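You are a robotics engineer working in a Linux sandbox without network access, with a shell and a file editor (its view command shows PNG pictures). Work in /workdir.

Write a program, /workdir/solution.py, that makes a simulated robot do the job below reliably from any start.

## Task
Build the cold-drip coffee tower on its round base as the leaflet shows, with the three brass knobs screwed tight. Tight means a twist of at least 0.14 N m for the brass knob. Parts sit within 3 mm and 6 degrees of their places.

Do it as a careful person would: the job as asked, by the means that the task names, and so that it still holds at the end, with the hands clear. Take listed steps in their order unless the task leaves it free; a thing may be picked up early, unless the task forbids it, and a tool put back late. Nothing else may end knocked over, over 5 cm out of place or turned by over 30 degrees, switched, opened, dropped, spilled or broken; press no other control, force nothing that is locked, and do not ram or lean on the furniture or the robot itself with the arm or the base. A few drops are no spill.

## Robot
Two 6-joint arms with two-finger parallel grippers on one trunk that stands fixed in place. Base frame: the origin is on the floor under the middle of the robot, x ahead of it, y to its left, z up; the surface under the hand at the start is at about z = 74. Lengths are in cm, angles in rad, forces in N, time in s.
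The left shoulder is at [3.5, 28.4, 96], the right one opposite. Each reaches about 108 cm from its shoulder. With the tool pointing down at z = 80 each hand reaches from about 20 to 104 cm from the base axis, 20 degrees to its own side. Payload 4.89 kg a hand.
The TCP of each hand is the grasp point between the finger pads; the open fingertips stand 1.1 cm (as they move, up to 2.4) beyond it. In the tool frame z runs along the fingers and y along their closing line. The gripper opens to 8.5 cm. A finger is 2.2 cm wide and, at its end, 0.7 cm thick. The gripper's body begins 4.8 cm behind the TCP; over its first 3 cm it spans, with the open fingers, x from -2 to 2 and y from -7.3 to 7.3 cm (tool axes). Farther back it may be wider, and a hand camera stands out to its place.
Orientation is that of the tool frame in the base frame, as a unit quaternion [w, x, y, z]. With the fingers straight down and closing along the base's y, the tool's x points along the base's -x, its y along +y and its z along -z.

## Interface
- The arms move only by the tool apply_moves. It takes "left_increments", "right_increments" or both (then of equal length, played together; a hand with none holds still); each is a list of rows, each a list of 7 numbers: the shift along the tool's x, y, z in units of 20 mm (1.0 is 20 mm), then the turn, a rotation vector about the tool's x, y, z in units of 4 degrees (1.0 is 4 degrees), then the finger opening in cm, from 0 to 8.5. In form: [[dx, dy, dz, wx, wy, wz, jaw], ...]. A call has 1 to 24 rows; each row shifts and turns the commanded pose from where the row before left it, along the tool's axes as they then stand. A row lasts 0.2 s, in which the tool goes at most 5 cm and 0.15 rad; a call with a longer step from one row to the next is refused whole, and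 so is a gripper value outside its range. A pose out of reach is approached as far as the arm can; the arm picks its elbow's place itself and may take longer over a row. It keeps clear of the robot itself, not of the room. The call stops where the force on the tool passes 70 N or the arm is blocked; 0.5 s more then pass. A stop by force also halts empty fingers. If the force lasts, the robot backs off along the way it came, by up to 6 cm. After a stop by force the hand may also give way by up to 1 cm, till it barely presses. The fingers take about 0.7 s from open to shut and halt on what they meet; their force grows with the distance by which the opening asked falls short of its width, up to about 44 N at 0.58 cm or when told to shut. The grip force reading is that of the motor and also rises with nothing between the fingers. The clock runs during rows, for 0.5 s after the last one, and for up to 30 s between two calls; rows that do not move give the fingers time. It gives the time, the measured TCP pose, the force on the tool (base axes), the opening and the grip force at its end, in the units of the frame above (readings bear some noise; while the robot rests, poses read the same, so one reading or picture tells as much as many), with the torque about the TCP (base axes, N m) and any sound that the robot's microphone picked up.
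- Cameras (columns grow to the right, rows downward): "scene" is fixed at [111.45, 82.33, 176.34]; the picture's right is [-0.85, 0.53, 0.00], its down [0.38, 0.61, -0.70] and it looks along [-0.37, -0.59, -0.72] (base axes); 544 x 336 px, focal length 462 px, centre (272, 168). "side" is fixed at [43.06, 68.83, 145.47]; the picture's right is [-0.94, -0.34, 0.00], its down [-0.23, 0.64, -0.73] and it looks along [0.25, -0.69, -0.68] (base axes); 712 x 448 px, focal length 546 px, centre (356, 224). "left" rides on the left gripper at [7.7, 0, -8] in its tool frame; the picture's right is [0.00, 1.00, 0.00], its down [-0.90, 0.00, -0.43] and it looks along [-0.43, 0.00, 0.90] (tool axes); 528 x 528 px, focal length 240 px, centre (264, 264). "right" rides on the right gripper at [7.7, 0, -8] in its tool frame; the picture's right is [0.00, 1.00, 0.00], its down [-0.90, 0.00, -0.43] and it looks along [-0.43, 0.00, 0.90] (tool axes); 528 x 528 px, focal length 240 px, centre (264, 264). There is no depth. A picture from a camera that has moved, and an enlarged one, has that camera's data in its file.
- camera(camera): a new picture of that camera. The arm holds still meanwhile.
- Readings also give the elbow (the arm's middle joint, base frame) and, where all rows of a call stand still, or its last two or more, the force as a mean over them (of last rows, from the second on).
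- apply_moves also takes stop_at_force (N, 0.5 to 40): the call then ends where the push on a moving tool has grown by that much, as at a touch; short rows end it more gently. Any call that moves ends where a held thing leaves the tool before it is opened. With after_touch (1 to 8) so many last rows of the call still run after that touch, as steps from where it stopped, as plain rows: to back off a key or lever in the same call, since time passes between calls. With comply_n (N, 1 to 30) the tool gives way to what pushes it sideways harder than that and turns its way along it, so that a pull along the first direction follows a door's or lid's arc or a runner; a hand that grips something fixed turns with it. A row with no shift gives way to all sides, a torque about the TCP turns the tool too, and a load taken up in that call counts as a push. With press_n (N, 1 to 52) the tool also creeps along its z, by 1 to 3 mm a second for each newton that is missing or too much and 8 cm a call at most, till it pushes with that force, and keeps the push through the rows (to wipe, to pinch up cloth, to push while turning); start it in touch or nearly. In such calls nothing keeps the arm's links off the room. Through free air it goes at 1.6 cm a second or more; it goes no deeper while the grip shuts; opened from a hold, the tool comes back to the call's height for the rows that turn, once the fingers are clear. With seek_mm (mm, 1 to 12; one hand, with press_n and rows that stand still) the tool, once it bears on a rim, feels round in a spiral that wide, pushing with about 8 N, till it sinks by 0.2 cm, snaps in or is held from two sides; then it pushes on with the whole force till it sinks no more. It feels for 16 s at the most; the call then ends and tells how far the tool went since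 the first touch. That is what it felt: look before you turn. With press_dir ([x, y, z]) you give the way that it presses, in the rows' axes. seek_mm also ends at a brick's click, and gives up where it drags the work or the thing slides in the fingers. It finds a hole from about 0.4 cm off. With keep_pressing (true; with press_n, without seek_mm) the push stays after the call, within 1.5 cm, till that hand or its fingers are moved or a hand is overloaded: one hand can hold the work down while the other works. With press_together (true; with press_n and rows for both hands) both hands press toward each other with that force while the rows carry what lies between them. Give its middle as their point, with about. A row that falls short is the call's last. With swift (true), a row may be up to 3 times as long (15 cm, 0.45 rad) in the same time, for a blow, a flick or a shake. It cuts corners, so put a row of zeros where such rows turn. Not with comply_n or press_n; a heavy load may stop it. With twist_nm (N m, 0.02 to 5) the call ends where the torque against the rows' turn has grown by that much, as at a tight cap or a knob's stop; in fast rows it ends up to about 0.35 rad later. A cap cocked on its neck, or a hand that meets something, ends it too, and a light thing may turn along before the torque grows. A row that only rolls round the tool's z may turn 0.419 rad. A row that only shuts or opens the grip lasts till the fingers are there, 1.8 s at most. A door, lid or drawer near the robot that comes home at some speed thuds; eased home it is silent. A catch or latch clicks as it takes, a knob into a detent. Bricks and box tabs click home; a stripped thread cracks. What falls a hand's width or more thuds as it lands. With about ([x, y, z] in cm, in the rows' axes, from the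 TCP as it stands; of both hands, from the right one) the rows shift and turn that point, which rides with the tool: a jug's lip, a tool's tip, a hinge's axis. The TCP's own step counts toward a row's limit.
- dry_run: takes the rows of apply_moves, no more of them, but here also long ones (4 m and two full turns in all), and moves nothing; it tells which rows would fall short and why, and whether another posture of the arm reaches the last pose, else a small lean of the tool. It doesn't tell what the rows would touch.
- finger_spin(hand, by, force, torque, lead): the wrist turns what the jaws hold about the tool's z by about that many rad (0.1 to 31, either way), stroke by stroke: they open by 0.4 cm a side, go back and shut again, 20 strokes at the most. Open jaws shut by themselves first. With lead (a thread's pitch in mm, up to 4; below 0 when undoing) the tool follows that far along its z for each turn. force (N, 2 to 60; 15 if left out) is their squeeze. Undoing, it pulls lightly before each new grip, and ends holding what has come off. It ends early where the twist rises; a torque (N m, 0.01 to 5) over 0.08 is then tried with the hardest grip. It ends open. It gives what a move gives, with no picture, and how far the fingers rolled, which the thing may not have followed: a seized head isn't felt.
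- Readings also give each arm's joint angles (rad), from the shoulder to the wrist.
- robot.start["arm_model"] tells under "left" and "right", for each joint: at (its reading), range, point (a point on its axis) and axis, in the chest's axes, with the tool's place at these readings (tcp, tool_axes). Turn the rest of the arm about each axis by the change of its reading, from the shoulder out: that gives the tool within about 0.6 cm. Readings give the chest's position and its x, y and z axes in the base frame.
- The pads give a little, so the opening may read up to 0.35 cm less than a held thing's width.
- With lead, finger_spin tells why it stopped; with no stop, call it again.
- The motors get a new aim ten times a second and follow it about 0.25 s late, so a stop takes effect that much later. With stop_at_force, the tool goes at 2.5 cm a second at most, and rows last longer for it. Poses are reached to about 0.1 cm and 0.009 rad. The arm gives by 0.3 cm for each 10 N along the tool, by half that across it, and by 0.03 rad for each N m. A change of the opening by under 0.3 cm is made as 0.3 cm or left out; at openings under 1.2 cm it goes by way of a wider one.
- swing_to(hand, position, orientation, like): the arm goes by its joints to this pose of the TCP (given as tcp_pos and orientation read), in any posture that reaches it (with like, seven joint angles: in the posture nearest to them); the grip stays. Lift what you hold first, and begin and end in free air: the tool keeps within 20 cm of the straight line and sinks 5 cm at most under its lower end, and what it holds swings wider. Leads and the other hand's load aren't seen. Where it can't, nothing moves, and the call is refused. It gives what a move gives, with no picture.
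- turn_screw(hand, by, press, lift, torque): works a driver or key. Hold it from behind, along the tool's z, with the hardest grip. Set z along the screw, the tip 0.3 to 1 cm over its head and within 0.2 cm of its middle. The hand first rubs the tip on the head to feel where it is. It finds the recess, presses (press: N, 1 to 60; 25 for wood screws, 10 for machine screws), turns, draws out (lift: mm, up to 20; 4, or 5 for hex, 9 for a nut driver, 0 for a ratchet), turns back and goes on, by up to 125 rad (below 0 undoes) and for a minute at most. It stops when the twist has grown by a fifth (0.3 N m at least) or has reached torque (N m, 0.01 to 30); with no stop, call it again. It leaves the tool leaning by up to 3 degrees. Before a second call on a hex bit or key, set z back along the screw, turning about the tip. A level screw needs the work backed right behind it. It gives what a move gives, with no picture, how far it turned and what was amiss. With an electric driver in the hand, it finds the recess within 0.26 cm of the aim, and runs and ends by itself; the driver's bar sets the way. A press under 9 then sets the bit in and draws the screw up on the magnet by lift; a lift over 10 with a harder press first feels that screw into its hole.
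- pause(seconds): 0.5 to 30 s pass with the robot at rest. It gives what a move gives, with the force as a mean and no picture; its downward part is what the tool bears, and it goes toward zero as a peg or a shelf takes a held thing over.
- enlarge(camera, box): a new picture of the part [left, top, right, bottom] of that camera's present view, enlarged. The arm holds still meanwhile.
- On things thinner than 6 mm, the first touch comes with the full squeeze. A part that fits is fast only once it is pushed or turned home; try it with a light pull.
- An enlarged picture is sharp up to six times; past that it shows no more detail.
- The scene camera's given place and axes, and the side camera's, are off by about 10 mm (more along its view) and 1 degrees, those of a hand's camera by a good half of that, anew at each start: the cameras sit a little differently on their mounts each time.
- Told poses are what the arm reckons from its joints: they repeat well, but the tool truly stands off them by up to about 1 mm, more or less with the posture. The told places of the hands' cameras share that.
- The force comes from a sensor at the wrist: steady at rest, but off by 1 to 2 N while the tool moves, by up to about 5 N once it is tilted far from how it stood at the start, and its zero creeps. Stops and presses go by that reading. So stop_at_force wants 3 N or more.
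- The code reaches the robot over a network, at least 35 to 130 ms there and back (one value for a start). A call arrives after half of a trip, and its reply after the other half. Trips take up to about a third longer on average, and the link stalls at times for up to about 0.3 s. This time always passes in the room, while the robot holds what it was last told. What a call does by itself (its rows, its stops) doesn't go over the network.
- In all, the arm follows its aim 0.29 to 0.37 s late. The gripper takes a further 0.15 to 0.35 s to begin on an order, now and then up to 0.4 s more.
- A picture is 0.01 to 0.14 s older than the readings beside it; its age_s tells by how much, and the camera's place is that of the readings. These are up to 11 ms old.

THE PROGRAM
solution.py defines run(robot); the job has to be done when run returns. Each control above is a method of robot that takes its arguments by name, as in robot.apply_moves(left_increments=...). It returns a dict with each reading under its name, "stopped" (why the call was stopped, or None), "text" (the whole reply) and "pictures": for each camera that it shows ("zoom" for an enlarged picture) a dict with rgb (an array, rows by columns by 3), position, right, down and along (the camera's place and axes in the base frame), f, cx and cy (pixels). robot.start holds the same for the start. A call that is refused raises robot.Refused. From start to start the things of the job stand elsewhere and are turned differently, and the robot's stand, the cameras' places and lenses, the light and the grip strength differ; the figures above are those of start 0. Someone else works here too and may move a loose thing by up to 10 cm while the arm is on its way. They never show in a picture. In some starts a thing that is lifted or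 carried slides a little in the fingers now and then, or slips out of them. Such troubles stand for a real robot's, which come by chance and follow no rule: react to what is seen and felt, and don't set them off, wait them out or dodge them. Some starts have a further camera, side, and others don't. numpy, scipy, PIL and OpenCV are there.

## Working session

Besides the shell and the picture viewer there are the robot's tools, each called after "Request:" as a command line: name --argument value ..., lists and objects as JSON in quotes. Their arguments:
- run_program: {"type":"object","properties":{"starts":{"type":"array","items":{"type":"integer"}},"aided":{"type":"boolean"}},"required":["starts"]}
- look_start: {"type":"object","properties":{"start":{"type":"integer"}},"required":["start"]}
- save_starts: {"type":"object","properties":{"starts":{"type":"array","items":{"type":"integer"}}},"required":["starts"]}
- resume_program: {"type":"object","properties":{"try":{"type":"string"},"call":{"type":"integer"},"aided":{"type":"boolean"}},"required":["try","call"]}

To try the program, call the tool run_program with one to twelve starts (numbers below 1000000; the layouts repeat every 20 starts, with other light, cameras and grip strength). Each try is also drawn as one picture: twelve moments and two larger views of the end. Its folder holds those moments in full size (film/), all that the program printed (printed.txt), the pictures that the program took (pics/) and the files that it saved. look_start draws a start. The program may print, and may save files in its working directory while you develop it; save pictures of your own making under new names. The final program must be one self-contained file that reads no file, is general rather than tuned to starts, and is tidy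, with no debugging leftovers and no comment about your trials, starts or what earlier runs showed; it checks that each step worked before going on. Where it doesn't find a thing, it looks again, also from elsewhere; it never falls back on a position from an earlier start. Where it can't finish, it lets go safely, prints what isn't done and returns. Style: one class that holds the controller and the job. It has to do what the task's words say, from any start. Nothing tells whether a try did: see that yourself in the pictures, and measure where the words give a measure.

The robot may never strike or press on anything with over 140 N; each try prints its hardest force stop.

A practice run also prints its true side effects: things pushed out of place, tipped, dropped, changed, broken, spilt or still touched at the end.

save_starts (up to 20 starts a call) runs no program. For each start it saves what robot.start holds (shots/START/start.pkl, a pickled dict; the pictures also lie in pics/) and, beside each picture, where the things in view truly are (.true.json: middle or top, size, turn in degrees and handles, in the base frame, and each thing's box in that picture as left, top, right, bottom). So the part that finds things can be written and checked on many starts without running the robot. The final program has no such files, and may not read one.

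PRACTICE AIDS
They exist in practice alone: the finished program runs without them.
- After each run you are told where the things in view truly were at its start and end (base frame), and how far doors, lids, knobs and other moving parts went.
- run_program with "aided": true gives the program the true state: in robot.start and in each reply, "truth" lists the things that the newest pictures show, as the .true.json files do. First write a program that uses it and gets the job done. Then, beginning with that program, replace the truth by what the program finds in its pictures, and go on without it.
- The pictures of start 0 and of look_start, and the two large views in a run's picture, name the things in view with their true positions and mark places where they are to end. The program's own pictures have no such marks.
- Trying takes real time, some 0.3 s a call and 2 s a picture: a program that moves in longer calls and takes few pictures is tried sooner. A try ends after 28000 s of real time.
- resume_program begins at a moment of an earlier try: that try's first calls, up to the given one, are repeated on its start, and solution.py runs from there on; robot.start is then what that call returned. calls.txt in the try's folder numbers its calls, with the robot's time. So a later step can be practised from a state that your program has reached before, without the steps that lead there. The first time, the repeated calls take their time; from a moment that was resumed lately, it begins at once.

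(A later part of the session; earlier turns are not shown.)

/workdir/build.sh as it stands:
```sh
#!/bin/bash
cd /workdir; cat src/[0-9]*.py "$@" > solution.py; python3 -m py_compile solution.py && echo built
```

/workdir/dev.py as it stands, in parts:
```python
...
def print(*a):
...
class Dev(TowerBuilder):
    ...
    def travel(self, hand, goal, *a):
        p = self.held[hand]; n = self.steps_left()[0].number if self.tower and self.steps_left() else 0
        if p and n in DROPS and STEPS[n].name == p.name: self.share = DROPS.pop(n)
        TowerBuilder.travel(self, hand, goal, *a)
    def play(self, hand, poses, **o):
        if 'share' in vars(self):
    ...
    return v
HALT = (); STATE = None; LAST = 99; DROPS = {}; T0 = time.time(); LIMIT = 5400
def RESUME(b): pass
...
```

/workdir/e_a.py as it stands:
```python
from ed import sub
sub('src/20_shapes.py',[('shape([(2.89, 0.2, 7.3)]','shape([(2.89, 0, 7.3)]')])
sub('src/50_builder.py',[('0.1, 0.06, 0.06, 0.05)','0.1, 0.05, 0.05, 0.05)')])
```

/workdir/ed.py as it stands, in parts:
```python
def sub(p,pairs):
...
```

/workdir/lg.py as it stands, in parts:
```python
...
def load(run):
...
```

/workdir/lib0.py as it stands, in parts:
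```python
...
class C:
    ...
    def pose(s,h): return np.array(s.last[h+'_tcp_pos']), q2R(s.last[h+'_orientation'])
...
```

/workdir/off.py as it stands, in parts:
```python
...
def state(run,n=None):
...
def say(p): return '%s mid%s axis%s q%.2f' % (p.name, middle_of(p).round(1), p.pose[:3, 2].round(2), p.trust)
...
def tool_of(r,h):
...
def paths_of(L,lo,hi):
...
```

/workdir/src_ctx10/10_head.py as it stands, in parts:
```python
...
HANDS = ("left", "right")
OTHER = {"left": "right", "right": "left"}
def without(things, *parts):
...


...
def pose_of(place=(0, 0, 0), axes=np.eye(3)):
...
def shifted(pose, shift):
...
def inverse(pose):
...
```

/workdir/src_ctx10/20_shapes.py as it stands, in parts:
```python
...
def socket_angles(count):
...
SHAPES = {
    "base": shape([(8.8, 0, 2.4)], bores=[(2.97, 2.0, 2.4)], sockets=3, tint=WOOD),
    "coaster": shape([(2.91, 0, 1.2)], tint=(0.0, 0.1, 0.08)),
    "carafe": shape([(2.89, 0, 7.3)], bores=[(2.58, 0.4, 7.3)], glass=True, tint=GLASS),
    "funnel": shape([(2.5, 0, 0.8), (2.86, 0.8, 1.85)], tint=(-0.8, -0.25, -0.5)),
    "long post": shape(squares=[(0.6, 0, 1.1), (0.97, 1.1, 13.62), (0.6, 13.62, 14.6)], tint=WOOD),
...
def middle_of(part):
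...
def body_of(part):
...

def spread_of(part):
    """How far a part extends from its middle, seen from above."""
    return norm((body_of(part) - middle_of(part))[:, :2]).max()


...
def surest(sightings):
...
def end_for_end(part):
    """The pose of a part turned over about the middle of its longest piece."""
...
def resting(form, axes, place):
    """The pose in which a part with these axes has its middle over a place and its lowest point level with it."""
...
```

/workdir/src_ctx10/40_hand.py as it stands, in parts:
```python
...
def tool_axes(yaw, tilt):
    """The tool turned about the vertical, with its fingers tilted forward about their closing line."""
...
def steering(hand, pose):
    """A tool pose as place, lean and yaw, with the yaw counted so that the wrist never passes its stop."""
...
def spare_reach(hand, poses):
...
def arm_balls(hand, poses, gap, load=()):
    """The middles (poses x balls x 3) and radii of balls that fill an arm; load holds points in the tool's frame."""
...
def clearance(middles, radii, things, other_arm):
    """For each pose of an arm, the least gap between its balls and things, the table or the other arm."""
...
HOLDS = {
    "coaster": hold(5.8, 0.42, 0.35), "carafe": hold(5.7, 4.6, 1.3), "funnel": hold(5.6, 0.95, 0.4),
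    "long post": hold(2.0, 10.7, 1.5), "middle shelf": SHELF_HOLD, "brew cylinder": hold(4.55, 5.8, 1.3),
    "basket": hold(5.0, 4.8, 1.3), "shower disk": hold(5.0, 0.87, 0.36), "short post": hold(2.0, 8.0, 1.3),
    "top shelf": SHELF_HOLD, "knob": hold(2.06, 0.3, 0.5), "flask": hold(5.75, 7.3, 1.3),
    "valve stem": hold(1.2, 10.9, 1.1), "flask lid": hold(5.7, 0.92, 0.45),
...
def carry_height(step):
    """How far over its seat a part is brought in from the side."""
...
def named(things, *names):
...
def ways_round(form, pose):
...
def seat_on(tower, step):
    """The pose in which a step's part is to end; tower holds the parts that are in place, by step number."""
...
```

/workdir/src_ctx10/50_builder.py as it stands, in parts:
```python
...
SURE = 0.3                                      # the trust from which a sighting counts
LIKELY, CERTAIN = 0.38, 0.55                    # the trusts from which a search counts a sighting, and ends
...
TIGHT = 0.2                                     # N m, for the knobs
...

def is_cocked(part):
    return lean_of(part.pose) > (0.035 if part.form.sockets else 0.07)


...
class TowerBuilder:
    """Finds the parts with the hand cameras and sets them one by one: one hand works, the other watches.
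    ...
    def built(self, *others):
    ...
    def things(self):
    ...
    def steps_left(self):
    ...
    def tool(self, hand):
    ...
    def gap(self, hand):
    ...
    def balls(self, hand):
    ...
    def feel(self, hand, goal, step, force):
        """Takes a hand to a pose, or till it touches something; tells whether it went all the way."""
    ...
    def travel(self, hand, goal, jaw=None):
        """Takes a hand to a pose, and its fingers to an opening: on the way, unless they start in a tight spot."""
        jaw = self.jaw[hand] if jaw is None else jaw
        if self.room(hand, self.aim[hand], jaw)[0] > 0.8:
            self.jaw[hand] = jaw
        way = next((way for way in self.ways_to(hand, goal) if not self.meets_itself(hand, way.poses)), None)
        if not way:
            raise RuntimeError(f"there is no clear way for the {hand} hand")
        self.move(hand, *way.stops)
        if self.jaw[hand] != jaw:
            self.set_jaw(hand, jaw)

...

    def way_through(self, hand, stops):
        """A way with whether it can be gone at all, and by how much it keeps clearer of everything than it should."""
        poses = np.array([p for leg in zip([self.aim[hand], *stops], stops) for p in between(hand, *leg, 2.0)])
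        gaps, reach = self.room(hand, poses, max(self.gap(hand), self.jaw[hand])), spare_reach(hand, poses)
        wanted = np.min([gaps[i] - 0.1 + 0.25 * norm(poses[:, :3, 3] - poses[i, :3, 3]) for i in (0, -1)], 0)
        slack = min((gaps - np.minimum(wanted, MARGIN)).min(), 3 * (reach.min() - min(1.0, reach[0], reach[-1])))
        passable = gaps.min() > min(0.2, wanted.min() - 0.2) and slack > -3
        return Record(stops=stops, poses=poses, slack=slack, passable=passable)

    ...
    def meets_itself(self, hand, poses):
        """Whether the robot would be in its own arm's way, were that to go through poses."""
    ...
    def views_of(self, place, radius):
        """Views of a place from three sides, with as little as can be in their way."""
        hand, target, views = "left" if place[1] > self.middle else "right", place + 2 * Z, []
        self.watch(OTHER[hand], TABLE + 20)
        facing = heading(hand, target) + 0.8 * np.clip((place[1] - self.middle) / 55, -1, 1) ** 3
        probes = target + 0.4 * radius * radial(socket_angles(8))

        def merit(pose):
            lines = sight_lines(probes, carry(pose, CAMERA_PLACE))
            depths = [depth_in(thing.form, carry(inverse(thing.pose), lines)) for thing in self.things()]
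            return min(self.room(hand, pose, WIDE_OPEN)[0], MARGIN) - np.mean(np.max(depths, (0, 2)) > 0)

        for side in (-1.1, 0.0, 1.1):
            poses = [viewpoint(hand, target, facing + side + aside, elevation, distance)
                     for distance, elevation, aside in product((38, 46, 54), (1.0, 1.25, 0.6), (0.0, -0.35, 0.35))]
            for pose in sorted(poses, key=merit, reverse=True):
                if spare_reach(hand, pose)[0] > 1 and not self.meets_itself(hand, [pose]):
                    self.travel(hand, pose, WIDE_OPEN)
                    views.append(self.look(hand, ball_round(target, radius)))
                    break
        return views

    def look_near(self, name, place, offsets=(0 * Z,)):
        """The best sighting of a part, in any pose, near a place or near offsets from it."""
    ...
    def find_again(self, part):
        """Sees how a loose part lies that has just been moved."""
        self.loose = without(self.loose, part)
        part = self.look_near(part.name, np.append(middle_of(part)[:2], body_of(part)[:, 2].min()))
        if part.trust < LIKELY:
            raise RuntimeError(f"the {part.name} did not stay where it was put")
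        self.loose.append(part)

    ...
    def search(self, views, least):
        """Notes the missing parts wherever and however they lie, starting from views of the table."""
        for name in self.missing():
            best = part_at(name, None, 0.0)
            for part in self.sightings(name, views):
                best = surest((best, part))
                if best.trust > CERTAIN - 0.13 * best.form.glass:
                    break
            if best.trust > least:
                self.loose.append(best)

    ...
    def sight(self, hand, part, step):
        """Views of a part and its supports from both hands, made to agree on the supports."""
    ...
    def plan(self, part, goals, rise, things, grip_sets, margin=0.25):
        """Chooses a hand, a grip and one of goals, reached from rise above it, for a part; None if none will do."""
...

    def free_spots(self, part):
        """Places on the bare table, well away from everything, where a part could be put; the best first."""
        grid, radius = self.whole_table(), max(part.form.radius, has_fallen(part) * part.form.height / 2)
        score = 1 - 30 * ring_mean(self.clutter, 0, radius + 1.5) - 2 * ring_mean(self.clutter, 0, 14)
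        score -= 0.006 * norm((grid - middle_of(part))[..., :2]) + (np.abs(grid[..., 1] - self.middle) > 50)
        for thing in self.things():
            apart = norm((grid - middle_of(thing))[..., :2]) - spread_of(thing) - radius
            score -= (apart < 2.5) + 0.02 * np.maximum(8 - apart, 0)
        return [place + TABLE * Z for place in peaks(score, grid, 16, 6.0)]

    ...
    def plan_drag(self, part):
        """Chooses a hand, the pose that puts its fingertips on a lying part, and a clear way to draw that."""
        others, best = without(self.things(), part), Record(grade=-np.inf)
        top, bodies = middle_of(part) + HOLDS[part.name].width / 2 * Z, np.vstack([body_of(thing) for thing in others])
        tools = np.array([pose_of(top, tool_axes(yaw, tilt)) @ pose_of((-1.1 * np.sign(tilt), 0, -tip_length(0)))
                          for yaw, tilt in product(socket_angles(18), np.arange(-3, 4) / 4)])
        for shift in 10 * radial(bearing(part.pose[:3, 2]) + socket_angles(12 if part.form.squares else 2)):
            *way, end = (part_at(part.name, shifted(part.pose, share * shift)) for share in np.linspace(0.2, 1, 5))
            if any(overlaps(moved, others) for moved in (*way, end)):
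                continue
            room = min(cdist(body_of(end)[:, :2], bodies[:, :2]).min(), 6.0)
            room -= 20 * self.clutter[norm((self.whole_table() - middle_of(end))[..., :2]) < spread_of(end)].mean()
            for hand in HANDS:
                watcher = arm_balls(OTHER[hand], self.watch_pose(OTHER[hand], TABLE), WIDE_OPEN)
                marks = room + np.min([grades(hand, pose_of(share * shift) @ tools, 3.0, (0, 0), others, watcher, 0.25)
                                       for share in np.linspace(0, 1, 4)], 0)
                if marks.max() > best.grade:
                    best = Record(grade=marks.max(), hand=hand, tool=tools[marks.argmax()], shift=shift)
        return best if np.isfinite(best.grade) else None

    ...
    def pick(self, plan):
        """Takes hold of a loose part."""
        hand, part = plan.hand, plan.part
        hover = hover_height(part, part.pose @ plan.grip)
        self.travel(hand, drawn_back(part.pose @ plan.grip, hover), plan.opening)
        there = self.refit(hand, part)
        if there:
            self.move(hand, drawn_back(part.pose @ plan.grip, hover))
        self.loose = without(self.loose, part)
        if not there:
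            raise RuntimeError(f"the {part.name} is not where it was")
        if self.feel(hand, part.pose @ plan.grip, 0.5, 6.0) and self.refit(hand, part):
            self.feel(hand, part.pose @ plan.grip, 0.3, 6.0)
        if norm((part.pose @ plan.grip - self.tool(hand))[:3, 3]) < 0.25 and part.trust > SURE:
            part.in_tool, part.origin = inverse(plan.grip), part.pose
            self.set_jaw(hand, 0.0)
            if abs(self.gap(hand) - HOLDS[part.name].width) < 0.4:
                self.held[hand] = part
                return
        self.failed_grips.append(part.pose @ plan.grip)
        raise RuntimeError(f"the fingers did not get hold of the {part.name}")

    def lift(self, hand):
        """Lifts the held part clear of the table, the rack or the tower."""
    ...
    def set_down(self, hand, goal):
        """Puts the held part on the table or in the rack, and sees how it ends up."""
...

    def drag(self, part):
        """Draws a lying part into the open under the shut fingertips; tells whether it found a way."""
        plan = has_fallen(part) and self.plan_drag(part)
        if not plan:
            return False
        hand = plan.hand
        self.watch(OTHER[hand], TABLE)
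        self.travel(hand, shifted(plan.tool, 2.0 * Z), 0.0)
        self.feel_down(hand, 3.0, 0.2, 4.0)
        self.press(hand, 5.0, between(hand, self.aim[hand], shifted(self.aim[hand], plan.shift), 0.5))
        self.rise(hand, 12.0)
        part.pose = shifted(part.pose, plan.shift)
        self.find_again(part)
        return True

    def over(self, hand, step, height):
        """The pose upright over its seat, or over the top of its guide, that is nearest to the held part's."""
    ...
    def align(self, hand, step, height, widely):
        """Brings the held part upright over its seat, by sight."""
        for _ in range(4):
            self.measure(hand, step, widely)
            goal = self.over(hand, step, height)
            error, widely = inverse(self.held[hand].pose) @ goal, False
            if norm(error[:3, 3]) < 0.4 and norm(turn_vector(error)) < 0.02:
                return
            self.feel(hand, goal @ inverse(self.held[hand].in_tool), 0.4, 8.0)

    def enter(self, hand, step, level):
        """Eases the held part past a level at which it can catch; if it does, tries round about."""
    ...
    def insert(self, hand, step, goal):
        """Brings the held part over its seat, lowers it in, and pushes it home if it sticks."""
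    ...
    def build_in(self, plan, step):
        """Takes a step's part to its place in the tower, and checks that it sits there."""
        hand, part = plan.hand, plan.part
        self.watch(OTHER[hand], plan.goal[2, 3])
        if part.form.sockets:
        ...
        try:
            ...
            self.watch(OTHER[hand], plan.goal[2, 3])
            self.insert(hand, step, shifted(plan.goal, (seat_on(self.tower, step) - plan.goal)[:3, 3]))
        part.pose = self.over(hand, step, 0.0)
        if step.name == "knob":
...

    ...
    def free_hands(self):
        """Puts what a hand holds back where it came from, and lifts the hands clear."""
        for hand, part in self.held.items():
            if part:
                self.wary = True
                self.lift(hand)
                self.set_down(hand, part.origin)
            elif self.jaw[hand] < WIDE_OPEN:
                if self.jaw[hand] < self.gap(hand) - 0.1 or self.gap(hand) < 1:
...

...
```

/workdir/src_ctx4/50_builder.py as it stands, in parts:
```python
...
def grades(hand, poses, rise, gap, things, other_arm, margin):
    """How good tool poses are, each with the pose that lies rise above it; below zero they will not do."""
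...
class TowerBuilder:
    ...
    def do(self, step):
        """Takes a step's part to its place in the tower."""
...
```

```bash
cd /workdir && cat > t120.py <<'E'
from off import *
L,S=load('030_start431')
for n,h,P,r in paths_of(L,789,799):
    print(n,h,len(P),np.degrees(steering(h,P[-1])[3:]).round(),P[-1][:3,3].round(1),'got',np.round(r[h+'_tcp_pos'],2),r[h+'_ft_force'],r[h+'_finger_gap'],(r['stopped'] or '')[:30], [l for l in r['text'].split('\n') if not l.startswith(('t:','left','right','chest'))])
b,L=state('030_start431',788)
for t in b.things(): print(say(t))
E
python3 t120.py; python3 lg.py 030_start431 780 840 1390
```

```text
790 right 6 [  0. -23.  74.] [ 62.7 -22.1  98.7] got [ 62.67 -22.09  98.73] [-0.7, 0.0, -0.1] 8.51  []
792 left 14 [  0. -14. -20.] [59.1 11.  80.7] got [59.13 10.88 80.77] [-0.2, -2.0, 0.2] 0.0  []
793 left 17 [  0. -14. -20.] [59.1 10.9 77.8] got [59.14 10.88 78.67] [0.7, -1.0, 1.6] 0.0 stopped in row 13 (left hand): ["stopped in row 13 (left hand): the force on the tool changed by as much as was asked; the commanded pose now lies on the row's line, as far along as the tool got"]
794 left 22 [  0. -14. -20.] [53.   3.  78.7] got [53.02  3.12 76.6 ] [2.2, 2.2, 5.1] 0.0  []
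795 left 7 [  0. -14. -20.] [53.   3.1 88.6] got [52.95  3.1  88.45] [0.3, -1.7, -0.4] 0.0  []
797 right 6 [  0. -41.  74.] [ 62.9 -21.2 107.1] got [ 62.83 -21.2  107.15] [0.3, -0.6, -0.5] 8.51  []
base mid[68.7 -0.2 75.1] axis[-0. -0.  1.] q0.80
coaster mid[68.7 -0.3 76.7] axis[0. 0. 1.] q0.88
carafe mid[68.7 -0.4 81. ] axis[0. 0. 1.] q0.79
funnel mid[68.7 -0.4 84.7] axis[0. 0. 1.] q0.63
long post mid[71.6  5.4 82.5] axis[-0.  0.  1.] q0.20
long post mid[62.6 -0.6 82.6] axis[-0. -0.  1.] q0.89
long post mid[72.2 -5.3 82.5] axis[0. 0. 1.] q0.83
middle shelf mid[68.8 -0.2 89.5] axis[-0. -0.  1.] q0.89
brew cylinder mid[68.8 -0.3 91. ] axis[-0. -0.  1.] q0.77
basket mid[68.9 -0.3 93.1] axis[-0.  0.  1.] q0.76
shower disk mid[68.9 -0.3 96.6] axis[0. 0. 1.] q0.81
short post mid[65.3  4.9 95.7] axis[0. 0. 1.] q0.87
short post mid[66.  -5.8 95.7] axis[-0.  0.  1.] q0.77
short post mid[74.9  0.1 95.7] axis[-0. -0.  1.] q0.79
top shelf mid[ 68.7  -0.2 100.5] axis[-0.  0.  1.] q0.90
knob mid[ 65.4   5.  102.5] axis[0. 0. 1.] q0.75
knob mid[ 65.9  -5.7 102.4] axis[0. 0. 1.] q0.72
valve stem mid[50.5 31.6 81.3] axis[0. 0. 1.] q0.64
flask lid mid[ 77.3 -35.9  74.9] axis[ 0. -0.  1.] q0.43
flask mid[ 61.6 -30.3  79. ] axis[ 0. -0.  1.] q0.35
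knob mid[58.7 11.1 75. ] axis[-0.62 -0.79  0.  ] q0.78
rack mid[52.1 17.5 75.5] axis[0. 0. 1.] q1.00
rack mid[50.9 27.8 75.5] axis[0. 0. 1.] q1.00
```

View /workdir/v/a.png

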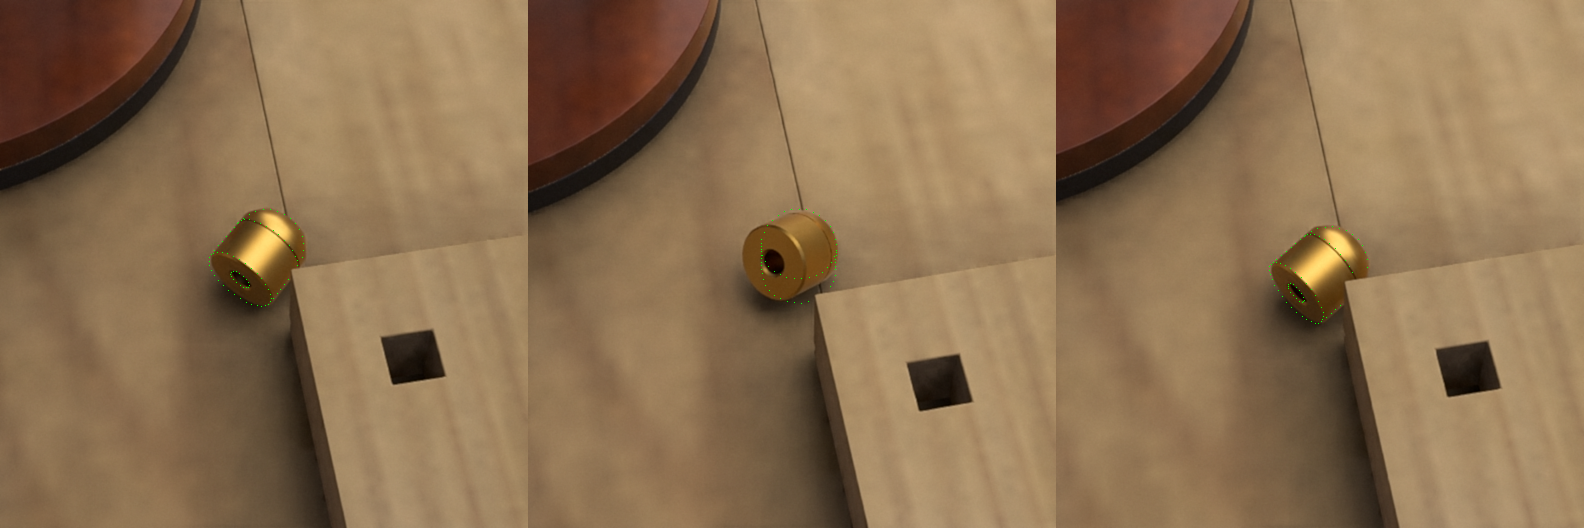

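```bash
cd /workdir && cat > e1.py <<'E'
from ed import sub
sub('src/50_builder.py',[
('''        jaw = self.jaw[hand] if jaw is None else jaw
        if self.room(hand, self.aim[hand], jaw)[0] > 0.8:
            self.jaw[hand] = jaw
''','''        jaw = self.jaw[hand] if jaw is None else jaw
        here, there = self.room(hand, [self.aim[hand], goal], jaw)
        if there < -0.5:
            raise RuntimeError(f"there is no room for the {hand} hand")
        if here > 0.8:
            self.jaw[hand] = jaw
'''),
('''                if spare_reach(hand, pose)[0] > 1 and not self.meets_itself(hand, [pose]):
''','''                if self.can_stand(hand, pose, 1.0) and not self.meets_itself(hand, [pose]):
'''),
('''    def way_through(self, hand, stops):
''','''    def can_stand(self, hand, pose, margin):
        """Whether an arm has a margin of reach and of room at a pose."""
        room = clearance(*arm_balls(hand, pose, self.gap(hand)), self.things(), self.balls(OTHER[hand]))
        return min(room[0], spare_reach(hand, pose)[0]) > margin

    def way_through(self, hand, stops):
'''),
('''                if best.trust > CERTAIN - 0.13 * best.form.glass:
                    break
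            if best.trust > least:
''','''                if is_certain(best):
                    break
            if best.trust > SURE and not is_certain(best):
                best = surest((best, self.look_near(name, place_under(best))))
            if best.trust > least:
'''),
('''        part = self.look_near(part.name, np.append(middle_of(part)[:2], body_of(part)[:, 2].min()))
''','''        part = self.look_near(part.name, place_under(part))
'''),
('''def is_cocked(part):
''','''def is_certain(sighting):
    return sighting.trust > CERTAIN - 0.13 * sighting.form.glass


def is_cocked(part):
'''),
('''        top, bodies = middle_of(part) + HOLDS[part.name].width / 2 * Z, np.vstack([body_of(thing) for thing in others])
''','''        top = (part.pose + end_for_end(part))[:3, 3] / 2 + HOLDS[part.name].width / 2 * Z
        bodies = np.vstack([body_of(thing) for thing in others])
'''),
('''            if abs(self.gap(hand) - HOLDS[part.name].width) < 0.4:
''','''            if HOLDS[part.name].width - 0.4 < self.gap(hand) < 1.07 * HOLDS[part.name].width:
'''),
('''    def free_spots(self, part):
''','''    def best_goal(self, hand, goals, rise):
        """The one of goals that best suits the held part as it now sits in the fingers; None if none will do."""
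        width, tools = HOLDS[self.held[hand].name].width, np.array(goals) @ inverse(self.held[hand].in_tool)
        marks = grades(hand, tools, rise, (width, width + 1.0), self.things(), self.balls(OTHER[hand]), 0.0)
        return goals[marks.argmax()] if np.isfinite(marks.max()) else None

    def free_spots(self, part):
'''),
('''                return
            self.feel(hand, goal @ inverse(self.held[hand].in_tool), 0.4, 8.0)
''','''                return
            if not self.can_stand(hand, goal @ inverse(part.in_tool), -0.4):
                raise RuntimeError(f"the {part.name} has swung too far in the fingers")
            self.feel(hand, goal @ inverse(part.in_tool), 0.4, 8.0)
'''),
('''        """Brings the held part upright over its seat, by sight."""
''','''        """Brings the held part upright over its seat, by sight."""
        part = self.held[hand]
'''),
('''inverse(self.held[hand].pose) @ goal, False''','''inverse(part.pose) @ goal, False'''),
])
sub('src/20_shapes.py',[
('''def spread_of(part):
''','''def place_under(part):
    return np.append(middle_of(part)[:2], body_of(part)[:, 2].min())


def spread_of(part):
''')])
E
python3 e1.py; grep -n "def own_share" -A22 src/30_vision.py; cat drops.py res.py
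```

```text
223:def own_share(views, part, others, screens):
224-    """How well views show those edges of a part that none of others has (0 to 1)."""
225-    found = []
226-    for view in views:
227-        points, along, across = seen_edges(view, part.form, part.pose, screens)
228-        taken = [carry(other.pose, outline(other.form, carry(inverse(other.pose), view.pose[:3, 3]))[0])
229-                 for other in others if gap_between(part, other) < 1.5]
230-        own = cdist(points, np.vstack([np.empty((0, 3)), *taken])).min(1, initial=1.0) > 0.25
231-        if own.any():
232-            offsets, strength, inside = find_edges(view, points[own], along[own], across[own], 0.1)
233-            spots = points[own] + offsets[:, None] * across[own]
234-            aligned = edges_along(view, unit(edge_field(view.image)), spots[None], along[own])[0] > 0.87
235-            found.extend((strength * aligned * (np.abs(offsets) < 0.07))[inside])
236-    return sum(found) / (len(found) + 5)
237-
238-
239-def best_matched(views, form, poses, screens):
240-    """The first of poses, unless the edges in views clearly speak for another."""
241-    merits = np.array([1 - 0.7 * norm(turn_vector(pose @ inverse(poses[0]))) for pose in poses])
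242-    for view in views:
243-        found = [edge_equations(view, form, pose, 0.1, screens)[2:] for pose in poses]
244-        least = max(len(found[0][0]), 12)
245-        merits *= [weights @ (np.abs(offsets) < 0.07) / max(len(offsets), least) for offsets, weights in found]
#!/usr/bin/env python3
# drops.py "{start: {step: share}}" ["extra code"]  (starts must be in shots/)
import sys,pickle,subprocess
D=eval(sys.argv[1]); out='PLANNED = {}\n'
for s,d in D.items():
    r=pickle.load(open(f'shots/{s}/start.pkl','rb')); out+='PLANNED[%r] = %r\n'%(tuple(map(float,(*r['left_tcp_pos'],*r['right_tcp_pos']))),d)
out+='''def SETUP(b):
    for k, d in PLANNED.items():
        if norm(np.subtract(k, [*b.reading['left_tcp_pos'], *b.reading['right_tcp_pos']])) < 1: DROPS.update(d); print('drops', d)
'''
open('/tmp/o.py','w').write(out+(sys.argv[2] if len(sys.argv)>2 else '')+'\n')
subprocess.run(['./build.sh','dev.py','/tmp/o.py'])
#!/usr/bin/env python3
# res.py "extra code" RUN CALL LAST [RUN CALL LAST ...]
import sys,pickle,zlib,base64,subprocess
a=sys.argv[2:]; out=''
for run,n,last in zip(a[::3],a[1::3],a[2::3]):
    L,S=pickle.load(open(f'runs/{run}/log.pkl','rb')); n=int(n); r=pickle.loads(S[n])['reading']
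    blob=base64.b64encode(zlib.compress(S[n])).decode()
    out+='MANY[%r] = (%d, %r, %s)\n'%(tuple(map(float,(*r['left_tcp_pos'],*r['right_tcp_pos']))),n,blob,last) if len(a)>3 else 'STATE = (%d, %r); LAST = %s\n'%(n,blob,last)
open('/tmp/o.py','w').write(out+sys.argv[1]+'\n')
subprocess.run(['./build.sh','dev.py','/tmp/o.py'])
```

```bash
cd /workdir && cat > e1.py <<'E'
from ed import sub
sub('src/50_builder.py',[
('''    def best_goal(self, hand, goals, rise):
        """The one of goals that best suits the held part as it now sits in the fingers; None if none will do."""
        width, tools = HOLDS[self.held[hand].name].width, np.array(goals) @ inverse(self.held[hand].in_tool)
        marks = grades(hand, tools, rise, (width, width + 1.0), self.things(), self.balls(OTHER[hand]), 0.0)
        return goals[marks.argmax()] if np.isfinite(marks.max()) else None
''','''    def best_goal(self, hand, rise, *goal_sets):
        """The best goal for the held part as it now sits in the fingers, from the first set that has one."""
        part = self.held[hand]
        gaps, around = HOLDS[part.name].width + np.arange(2), (self.things(), self.balls(OTHER[hand]))
        for goals in filter(None, goal_sets):
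            marks = grades(hand, goals @ inverse(part.in_tool), rise, gaps, *around, 0.0)
            if np.isfinite(marks.max()):
                return goals[marks.argmax()]
        raise RuntimeError(f"the {part.name} sits badly in the fingers")
'''),
('''            self.insert(hand, step, shifted(plan.goal, (seat_on(self.tower, step) - plan.goal)[:3, 3]))
''','''            goals = ways_round(part.form, pose_of(seat_on(self.tower, step)[:3, 3], plan.goal[:3, :3]))
            self.insert(hand, step, self.best_goal(hand, carry_height(step), goals[:1], goals))
'''),
('''    def drag(self, part):
''','''    def put_back(self, hand):
        """Sets the held part down where it came from, or else on a free place just as it hangs in the fingers."""
        part, self.wary = self.held[hand], True
        self.lift(hand)
        hanging = [resting(part.form, tool_axes(yaw, 0) @ part.in_tool[:3, :3], spot)
                   for spot, yaw in product(self.free_spots(part), socket_angles(12))]
        self.set_down(hand, self.best_goal(hand, 3.0, ways_round(part.form, part.origin), hanging[:48], hanging))

    def drag(self, part):
'''),
('''        """Puts what a hand holds back where it came from, and lifts the hands clear."""
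        for hand, part in self.held.items():
            if part:
                self.wary = True
                self.lift(hand)
                self.set_down(hand, part.origin)
''','''        """Puts down what the hands hold, and lifts them clear."""
        for hand in HANDS:
            if self.held[hand]:
                self.put_back(hand)
'''),
])
sub('dev.py',[('LIMIT = 5400','LIMIT = 8000'),
('''        TowerBuilder.travel(self, hand, goal, *a)
''','''        there = self.room(hand, goal, a[0] if a else self.jaw[hand])[0]
        if there < 0.1: print('   TIGHT goal %.2f' % there, hand, self.robot.n)
        TowerBuilder.travel(self, hand, goal, *a)
''')])
E
python3 e1.py; cat > t121.py <<'E'
from off import *
import glob,os,sys
for d in sorted(glob.glob('runs/030_start*'))+sorted(glob.glob('runs/029_start*')):
    run=os.path.basename(d)
    L,S=load(run); ns=sorted(S); cache_={}
    worst=[]
    for n,h,P,r in paths_of(L,ns[0],10000):
        k=max(x for x in ns if x<=n)
        o=OTHER[h]
        other=arm_balls(o,tool_of(r,o),min(r[o+'_finger_gap'],8.5))
        a=clearance(*arm_balls(h,P[-1],min(r[h+'_finger_gap'],8.5)),[],other)[0]
        if k not in cache_:
            b=TowerBuilder.__new__(TowerBuilder); vars(b).update(pickle.loads(S[k]))
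            for p in b.things(): p.form=SHAPES[p.name]
            cache_[k]=b
        b=cache_[k]
        far=(other[0]+1000,other[1])
        t=clearance(*arm_balls(h,P[-1],min(r[h+'_finger_gap'],8.5)),b.built(),far)[0] if not r['stopped'] else 9
        worst.append((a,t,spare_reach(h,P[-1])[0],n))
    w=np.array(worst)
    print(run,[(round(w[:,i].min(),2),int(w[w[:,i].argmin(),3])) for i in range(3)])
E
python3 t121.py
```

```text
030_start427 [(np.float64(3.12), 79), (np.float64(0.18), 388), (np.float64(1.04), 450)]
030_start428 [(np.float64(3.08), 158), (np.float64(0.18), 912), (np.float64(0.68), 807)]
030_start429 [(np.float64(3.16), 102), (np.float64(0.09), 460), (np.float64(1.63), 794)]
030_start430 [(np.float64(3.67), 642), (np.float64(0.21), 812), (np.float64(0.92), 60)]
030_start431 [(np.float64(0.31), 413), (np.float64(-4.87), 1383), (np.float64(-9.6), 1360)]
030_start432 [(np.float64(3.62), 115), (np.float64(0.17), 364), (np.float64(1.81), 544)]
030_start433 [(np.float64(0.5), 133), (np.float64(0.18), 803), (np.float64(4.98), 60)]
030_start434 [(np.float64(3.11), 743), (np.float64(0.19), 355), (np.float64(0.74), 858)]
030_start435 [(np.float64(0.58), 725), (np.float64(0.1), 362), (np.float64(1.37), 79)]
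030_start436 [(np.float64(3.64), 673), (np.float64(0.17), 300), (np.float64(1.13), 455)]
030_start439 [(np.float64(0.75), 301), (np.float64(-0.05), 348), (np.float64(3.41), 714)]
030_start441 [(np.float64(2.06), 404), (np.float64(0.19), 425), (np.float64(1.15), 130)]
029_start409 [(np.float64(3.16), 183), (np.float64(0.4), 120), (np.float64(1.07), 197)]
029_start411 [(np.float64(2.01), 129), (np.float64(0.11), 871), (np.float64(1.87), 792)]
029_start417 [(np.float64(0.67), 707), (np.float64(0.12), 331), (np.float64(1.3), 918)]
029_start418 [(np.float64(3.64), 488), (np.float64(0.1), 308), (np.float64(1.47), 671)]
029_start419 [(np.float64(3.86), 86), (np.float64(0.33), 100), (np.float64(5.18), 87)]
029_start420 [(np.float64(0.65), 775), (np.float64(0.17), 366), (np.float64(0.52), 823)]
029_start421 [(np.float64(3.11), 1917), (np.float64(0.33), 191), (np.float64(1.18), 102)]
029_start422 [(np.float64(2.55), 115), (np.float64(0.17), 539), (np.float64(1.63), 1031)]
029_start423 [(np.float64(3.54), 246), (np.float64(0.12), 349), (np.float64(1.21), 729)]
029_start424 [(np.float64(2.26), 53), (np.float64(0.08), 417), (np.float64(1.01), 543)]
029_start425 [(np.float64(0.63), 713), (np.float64(0.21), 342), (np.float64(3.11), 60)]
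029_start426 [(np.float64(2.18), 136), (np.float64(0.04), 371), (np.float64(1.28), 712)]
```

```bash
cd /workdir && for s in 430 433 441; do echo "-- $s"; awk '/^== flask lid/{on=1} on' runs/030_start$s/log.txt | grep -av "joint\|inspect" | sed 's/  */ /g' | cut -c1-130 | head -34; done
```

```text
-- 430
== flask lid #755 t1343 cpu185 right grade 16.4 pick [ 60.6 -45. 76.9] lean [0. 0.] yaw -0 goal [ 61. -7.6 108.4] axis [0. 0. 1.] 
 fit flask lid [758] q0.93 d[-0.84 0.12 -0.02] r[0. 0. 0.]
 fit flask lid [761] q0.89 d[ 0.1 -0.09 -0.02] r[0. 0. 0.]
 gap 5.62 F[-0.2, 0.6, 0.6]
 hand flask lid q0.81 mm[-0.8 -0.3 -0.6] r[0. 1.8 0. ]
 hand flask lid q0.79 mm[ 0. -0.2 -0. ] r[0. 0.3 0. ]
 over seat 3.36 
 over seat 1.51 
 hand flask lid q0.79 mm[ 0.2 -0. 0.4] r[ 0. 0.1 -0. ]
 #780 apply_ {'stop_at_force': 5.0} z111.80 F[-0.8, 0.2, 0.8] gap5.62 stopped in row 12 
 over seat 0.66 CAUGHT flask lid
 hand flask lid q0.77 mm[-0.2 0.3 -0.1] r[ 0. -0.2 -0. ]
 #788 apply_ {'stop_at_force': 5.0} z111.75 F[0.0, 0.4, 0.9] gap5.62 stopped in row 13 
 over seat 0.63 CAUGHT flask lid
 hand flask lid q0.81 mm[ 0.2 -0.4 -0.1] r[ 0. -0.5 0. ]
 #796 apply_ {'stop_at_force': 5.0} z111.87 F[-0.3, 0.0, 0.5] gap5.62 stopped in row 12 
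 over seat 0.76 CAUGHT flask lid
 hand flask lid q0.82 mm[-0.1 0.4 0.3] r[ 0. -0.2 -0. ]
 #804 apply_ {'stop_at_force': 5.0} z111.80 F[-0.2, 0.1, 0.7] gap5.62 stopped in row 12 
 over seat 0.67 CAUGHT flask lid
 hand flask lid q0.82 mm[ 0. -0.1 -0.3] r[ 0. 0. -0.]
 over seat 0.23 
 #813 apply_ {'stop_at_force': 5.0} z111.25 F[0.3, 0.1, -0.3] gap5.62 stopped in row 4 ( 
 over seat 0.13 
 release over seat 0.13
 CHECK flask lid q0.63 mm[-0.51 0.29 -0.33] lean 0.0 
The tower is built and its knobs are tight.
calls 829 real 4134 s cpu 219
-- 433
== flask lid #750 t1384 cpu171 right grade 16.5 pick [ 56.2 -44.9 76.9] lean [0. 0.] yaw -0 goal [ 58.4 4.2 108.3] axis [-0. -0. 1
 fit flask lid [753] q0.94 d[-0.85 -0.76 -0.01] r[0. 0. 0.]
 fit flask lid [756] q0.93 d[-0.27 0.11 -0.02] r[0. 0. 0.]
 gap 5.80 F[0.1, -0.9, -0.3]
 hand flask lid q0.88 mm[0.1 0.6 0. ] r[-0. 1.9 0. ]
 hand flask lid q0.85 mm[-0. 0.1 -0.4] r[-0. 0.4 0. ]
 over seat 3.28 
 over seat 1.52 
 hand flask lid q0.89 mm[ 0.1 -0.1 -0. ] r[-0. 0. 0.]
 #776 apply_ {'stop_at_force': 5.0} z111.88 F[0.3, -1.2, -0.2] gap5.80 stopped in row 12 
 over seat 0.78 CAUGHT flask lid
 hand flask lid q0.89 mm[-0.4 -0.3 0. ] r[-0. -0.1 0. ]
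 #784 apply_ {'stop_at_force': 5.0} z111.89 F[-0.3, -0.9, 0.1] gap5.80 stopped in row 10 
 over seat 0.77 CAUGHT flask lid
 hand flask lid q0.89 mm[0.1 0.4 0.3] r[-0.1 -0.1 0. ]
 #792 apply_ {'stop_at_force': 5.0} z111.80 F[-0.3, -1.7, 0.8] gap5.80 stopped in row 13 
 over seat 0.67 CAUGHT flask lid
 SLID hand flask lid q0.85 mm[-0.2 -0.1 0.1] r[-0. -2.1 0. ]
 hand flask lid q0.90 mm[ 0.5 -0.3 -0.2] r[-0. -0.1 -0. ]
 over seat 0.22 
 #804 apply_ {'stop_at_force': 5.0} z111.28 F[-0.4, -0.8, 0.9] gap5.80 stopped in row 5 ( 
 over seat 0.15 
 release over seat 0.15
 CHECK flask lid q0.66 mm[-0.08 0.79 -0.09] lean 0.0 
The tower is built and its knobs are tight.
calls 820 real 4271 s cpu 203
-- 441
== flask lid #855 t1537 cpu204 right grade 16.5 pick [ 46.4 -46. 76.9] lean [ 0. -0.] yaw -0 goal [ 66.4 -1.7 108.3] axis [-0. -0.
 fit flask lid [858] q0.92 d[-2.14 0.39 -0. ] r[0. 0. 0.]
 fit flask lid [861] q0.90 d[ 0.02 0.04 -0.01] r[0. 0. 0.]
 gap 5.76 F[0.1, -0.6, -0.3]
 SLID hand flask lid q0.79 mm[ 0.4 -0.4 -0.1] r[ 0. 2.1 -0. ]
 hand flask lid q0.79 mm[-0. 0.1 -0.5] r[ 0. 0.2 -0. ]
 over seat 3.38 
 over seat 1.51 
 hand flask lid q0.76 mm[ 0.9 -0. -0.4] r[-0. 0.4 0. ]
 #886 apply_ {'stop_at_force': 5.0} z111.88 F[-0.2, -0.7, -0.2] gap5.76 stopped in row 11 
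 over seat 0.76 CAUGHT flask lid
 hand flask lid q0.78 mm[-0.3 0.1 0. ] r[-0. 0.2 0. ]
 #891 apply_ {'stop_at_force': 5.0} z111.84 F[-0.2, -0.6, -0.8] gap5.76 stopped in row 12 
 over seat 0.73 CAUGHT flask lid
 hand flask lid q0.79 mm[-0.3 -0.2 -0.4] r[-0. -1. 0.]
 #899 apply_ {'stop_at_force': 5.0} z111.95 F[-0.4, -0.4, 0.0] gap5.76 stopped in row 10 
 over seat 0.88 CAUGHT flask lid
 hand flask lid q0.78 mm[0. 0.3 0.7] r[-0. -0.4 0. ]
 #907 apply_ {'stop_at_force': 5.0} z111.89 F[-0.3, -0.5, 0.1] gap5.76 stopped in row 12 
 over seat 0.73 CAUGHT flask lid
 hand flask lid q0.80 mm[-0.2 -0.3 0.3] r[-0. 0.1 -0. ]
 over seat 0.16 
 #916 apply_ {'stop_at_force': 5.0} z111.22 F[0.3, -1.1, 0.5] gap5.72 stopped in row 4 ( 
 over seat 0.04 
 release over seat 0.04
 CHECK flask lid q0.64 mm[-0.49 -0.3 -0.59] lean 0.0 
The tower is built and its knobs are tight.
calls 932 real 4482 s cpu 236
```

```bash
cd /workdir && cat > t122.py <<'E'
from off import *
import time
run='030_start431'
L,S=load(run); print(sorted(S)[-8:])
b,L=state(run,915)
knob=named(b.loose,'knob')[0]; b.loose=without(b.loose,knob)
step=b.steps_left()[0]
for n in (931,948):
    e=[e for e in L if e[0]=='fit' and e[2]=='knob' and e[1][-1]['n']==n][-1]
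    r=[c for c in L if c[0]=='call' and c[1]<n and 'left_orientation' in c[4]][-1][4]
    b.reading=r; b.aim={h:b.tool(h) for h in HANDS}
    knob.origin=knob.pose if n==931 else knob.origin; knob.in_tool=inverse(b.tool('left'))@e[4][0]; knob.pose=e[4][0]; b.held['left']=knob
    g=b.over('left',step,1.75); print(b.can_stand('left',g@inverse(knob.in_tool),-0.4))
    goals=ways_round(knob.form,seat_on(b.tower,step))
    try: g=b.best_goal('left',3.0,goals[:1],goals); print(np.degrees(steering('left',g@inverse(knob.in_tool))[3:]))
    except RuntimeError as x: print(x)
    t=time.time()
    hanging = [resting(knob.form, tool_axes(yaw, 0) @ knob.in_tool[:3, :3], spot) for spot, yaw in product(b.free_spots(knob), socket_angles(12))]
    g=b.best_goal('left',3.0,ways_round(knob.form,knob.origin),hanging[:48],hanging); print(g.round(2),np.degrees(steering('left',g@inverse(knob.in_tool))[3:]),time.time()-t)
b,L=state(run,788); p=b.plan_drag(named(b.loose,'knob')[0]); print(p)
E
python3 t122.py
```

```text
[809, 834, 915, 1360, 1364, 1368, 1372, 1402]
False
the knob sits badly in the fingers
[[ 0.71 -0.59 -0.38 60.94]
 [ 0.64  0.77  0.   46.96]
 [ 0.29 -0.24  0.92 74.39]
 [ 0.    0.    0.    1.  ]] [-0.  0. -0.] 0.28912854194641113
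False
the knob sits badly in the fingers
[[ 0.58 -0.49 -0.66 61.26]
 [ 0.64  0.77 -0.   46.96]
 [ 0.5  -0.42  0.76 74.67]
 [ 0.    0.    0.    1.  ]] [-0.  0.  0.] 0.2662811279296875
namespace(grade=np.float64(20.380858352340958), hand='left', tool=array([[-0.91,  0.34,  0.23, 59.45],
       [ 0.33,  0.94, -0.08, 11.3 ],
       [-0.25,  0.  , -0.97, 78.68],
       [ 0.  ,  0.  ,  0.  ,  1.  ]]), shift=array([-6.17, -7.87, -0.  ]))
```

```bash
cd /workdir && ./res.py "" 030_start431 788 17
```

```text
built
```

Request:
resume_program --try "030_start431" --call 788

```text
start 431: the program ran to its end; ended at 1780 s after 182 calls; force stops 0; side effects: none; picture: runs/031_start431/film.png
truly, at the start (base frame, cm): tower base middle [68.8, -0.2, 75.2], turned 94.0 degrees; long post middle [53.9, 27.6, 83.2], turned -83.0 degrees; long post middle [54.6, 21.6, 83.2], turned -83.0 degrees; long post middle [55.3, 15.6, 83.2], turned -83.0 degrees; short post middle [48.0, 26.9, 82.4], turned -83.0 degrees; short post middle [48.7, 20.9, 82.4], turned -83.0 degrees; short post middle [49.4, 14.9, 82.4], turned -83.0 degrees; middle shelf middle [76.2, 30.5, 76.0], turned -90.0 degrees; top shelf middle [87.0, -27.9, 75.9], turned 163.0 degrees; cork coaster middle [85.9, 17.3, 74.6], turned 109.0 degrees; drip carafe middle [71.2, -13.9, 77.6], turned -175.0 degrees; funnel lid middle [51.0, -20.4, 74.9], turned 166.0 degrees; brew cylinder middle [72.7, -51.8, 78.3], turned -71.0 degrees; coffee basket middle [55.3, -10.2, 77.3], turned -43.0 degrees; shower disk middle [63.4, -45.3, 74.8], turned 51.0 degrees; water flask middle [61.7, -30.2, 79.0], turned 79.0 degrees
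truly, at the end (base frame, cm): tower base middle [68.8, -0.2, 75.2], turned 94.0 degrees; long post middle [72.2, -5.4, 82.6], turned -147.0 degrees; long post middle [62.6, -0.6, 82.7], turned 3.0 degrees; long post middle [71.6, 5.3, 82.7], turned -25.0 degrees; short post middle [75.0, 0.1, 95.8], turned -1.0 degrees; short post middle [66.0, -5.8, 95.7], turned -30.0 degrees; short post middle [65.4, 4.9, 95.8], turned -61.0 degrees; middle shelf middle [68.8, -0.2, 89.6], turned -87.0 degrees; top shelf middle [68.8, -0.2, 100.5], turned 153.0 degrees; cork coaster middle [68.8, -0.3, 76.6], turned 113.0 degrees; drip carafe middle [68.8, -0.3, 80.8], turned -172.0 degrees; funnel lid middle [68.9, -0.3, 84.7], turned 169.0 degrees; brew cylinder middle [68.9, -0.2, 91.0], turned -45.0 degrees; coffee basket middle [68.8, -0.2, 93.2], turned 140.0 degrees; shower disk middle [68.8, -0.2, 96.6], turned 80.0 degrees; water flask middle [61.7, -30.2, 79.0], turned 79.0 degrees
ended: last
```

```bash
cd /workdir; grep -av "joint\|  hand" runs/031_start431/log.txt | sed 's/  */ /g' | cut -c1-170 | head -60
```

```text
 RELOCATE at 788 knob mid[58.7 11.1 75. ] axis[-0.62 -0.79 0. ] q0.78
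 DRAG left 20.4 [ 0. -14. -20.] [-6.17 -7.87 -0. ]
 #793 apply_ {'stop_at_force': 4.0} z78.59 F[0.4, -1.5, 1.2] gap0.00 stopped in row 14 
 #794 apply_ {'press_n': 5.0} z78.56 F[1.7, 0.5, 5.0] gap0.00 
 NEAR [52.5 3.2 74. ] [801, 805, 809] knob mid[52.5 3.5 75. ] axis[-0.62 -0.78 0. ] q0.78 cpu 6
 RELOCATE at 809 knob mid[52.5 3.5 75. ] axis[-0.62 -0.78 0. ] q0.78
== knob #811 t1457 cpu43 right grade 5.4 pick [51.9 2.8 76.7] lean [ -0. -30.] yaw 51 goal [ 59.5 -18.5 74.3] axis [0. 0. 1.] lean [ 0. 60.] yaw -0
 fit knob [814] q0.05 d[-0.32 0.48 0. ] r[-0. 0. 0.1]
Looking again: the knob is not where it was.
STOCK at 814 Looking again: the knob is not where it was.
tower moved [0. 0. 0.]
 SEARCH [822, 825, 828, 831, 834, 837] ['knob']
 NEAR [59. 7.2 74. ] [843, 847, 851] knob mid[58.9 7.1 75. ] axis[-0.44 -0.9 -0. ] q0.75 cpu 7
 FOUND ['knob mid[58.9 7.1 75. ] axis[-0.44 -0.9 -0. ] q0.75']
 RELOCATE at 851 knob mid[58.9 7.1 75. ] axis[-0.44 -0.9 -0. ] q0.75
== knob #853 t1536 cpu84 left grade 6.7 pick [59.4 8.1 76.7] lean [-0. 30.] yaw 64 goal [66.3 50.8 75. ] axis [-0.9 -0.5 0. ] lean [ 0. 30.] yaw 30
 fit knob [856] q0.83 d[-0.16 0.41 0. ] r[-0. 0. 0.8]
 fit knob [859] q0.88 d[-0.16 0.25 0. ] r[-0. 0. 0.3]
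 gap 2.03 F[0.4, -2.3, -0.6]
 #867 apply_ {'stop_at_force': 4.0} z76.70 F[1.3, -2.2, -0.9] gap2.03 stopped in row 18 
 release over seat -26.16
 NEAR [65.2 50.2 74. ] [876, 880, 884] knob mid[65.3 50.2 75. ] axis[-0.86 -0.51 0. ] q0.74 cpu 3
 RELOCATE at 884 knob mid[65.3 50.2 75. ] axis[-0.86 -0.51 0. ] q0.74
== knob #886 t1587 cpu89 left grade 5.6 pick [64.5 49.7 76.7] lean [ 0. -30.] yaw 30 goal [55. 47.2 74.3] axis [0. 0. 1.] lean [-0. 60.] yaw 20
 fit knob [889] q0.95 d[-1.49 -0.18 0.01] r[-0. 0. 0.]
 fit knob [892] q0.96 d[ 0.09 -0.13 0.01] r[ 0. -0. 0.]
 gap 2.08 F[2.1, -0.9, 1.5]
 #900 apply_ {'stop_at_force': 4.0} z76.24 F[2.4, -3.0, -2.1] gap2.08 stopped in row 18 
 release over seat -27.00
 NEAR [55. 47.2 74.3] [909, 913, 917] knob mid[55. 47.2 75.2] axis[0. 0. 1.] q0.89 cpu 3
== knob #919 t1638 cpu92 left grade 15.8 pick [55. 47.2 76.7] lean [-0. 0.] yaw -0 goal [ 74.9 0.2 101.2] axis [-0. 0. 1.] lean [ 0. -0.] yaw -77
 fit knob [922] q0.93 d[-0.55 0.39 0. ] r[ 0. -0. 0.]
 fit knob [925] q0.96 d[ 0.05 -0. 0. ] r[ 0. -0. -0.]
 gap 2.08 F[1.5, -1.0, -0.7]
 over seat 0.57 
 #962 apply_ {'twist_nm': 0.1} z104.05 F[1.0, -0.2, -0.5] gap2.08 stopped in row 16 stopped in row 16 (left hand): the torque grew by the amount asked; the commanded pose
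 #966 finger {'hand': 'left', 'by': 12.0, 'force': 15.0, 'torque': 0.2, 'lead': 1.0} z104.08 F[1.3, -0.7, -0.5] gap3.12 the twist at the w fingers rolled: 0.227 | strokes
 CHECK knob q0.48 mm[0.43 0.36 0.04] lean 0.0 
ended: last
calls 970 real 949 s cpu 95
```

```bash
cd /workdir && ./build.sh dev.py
```

```text
built
```

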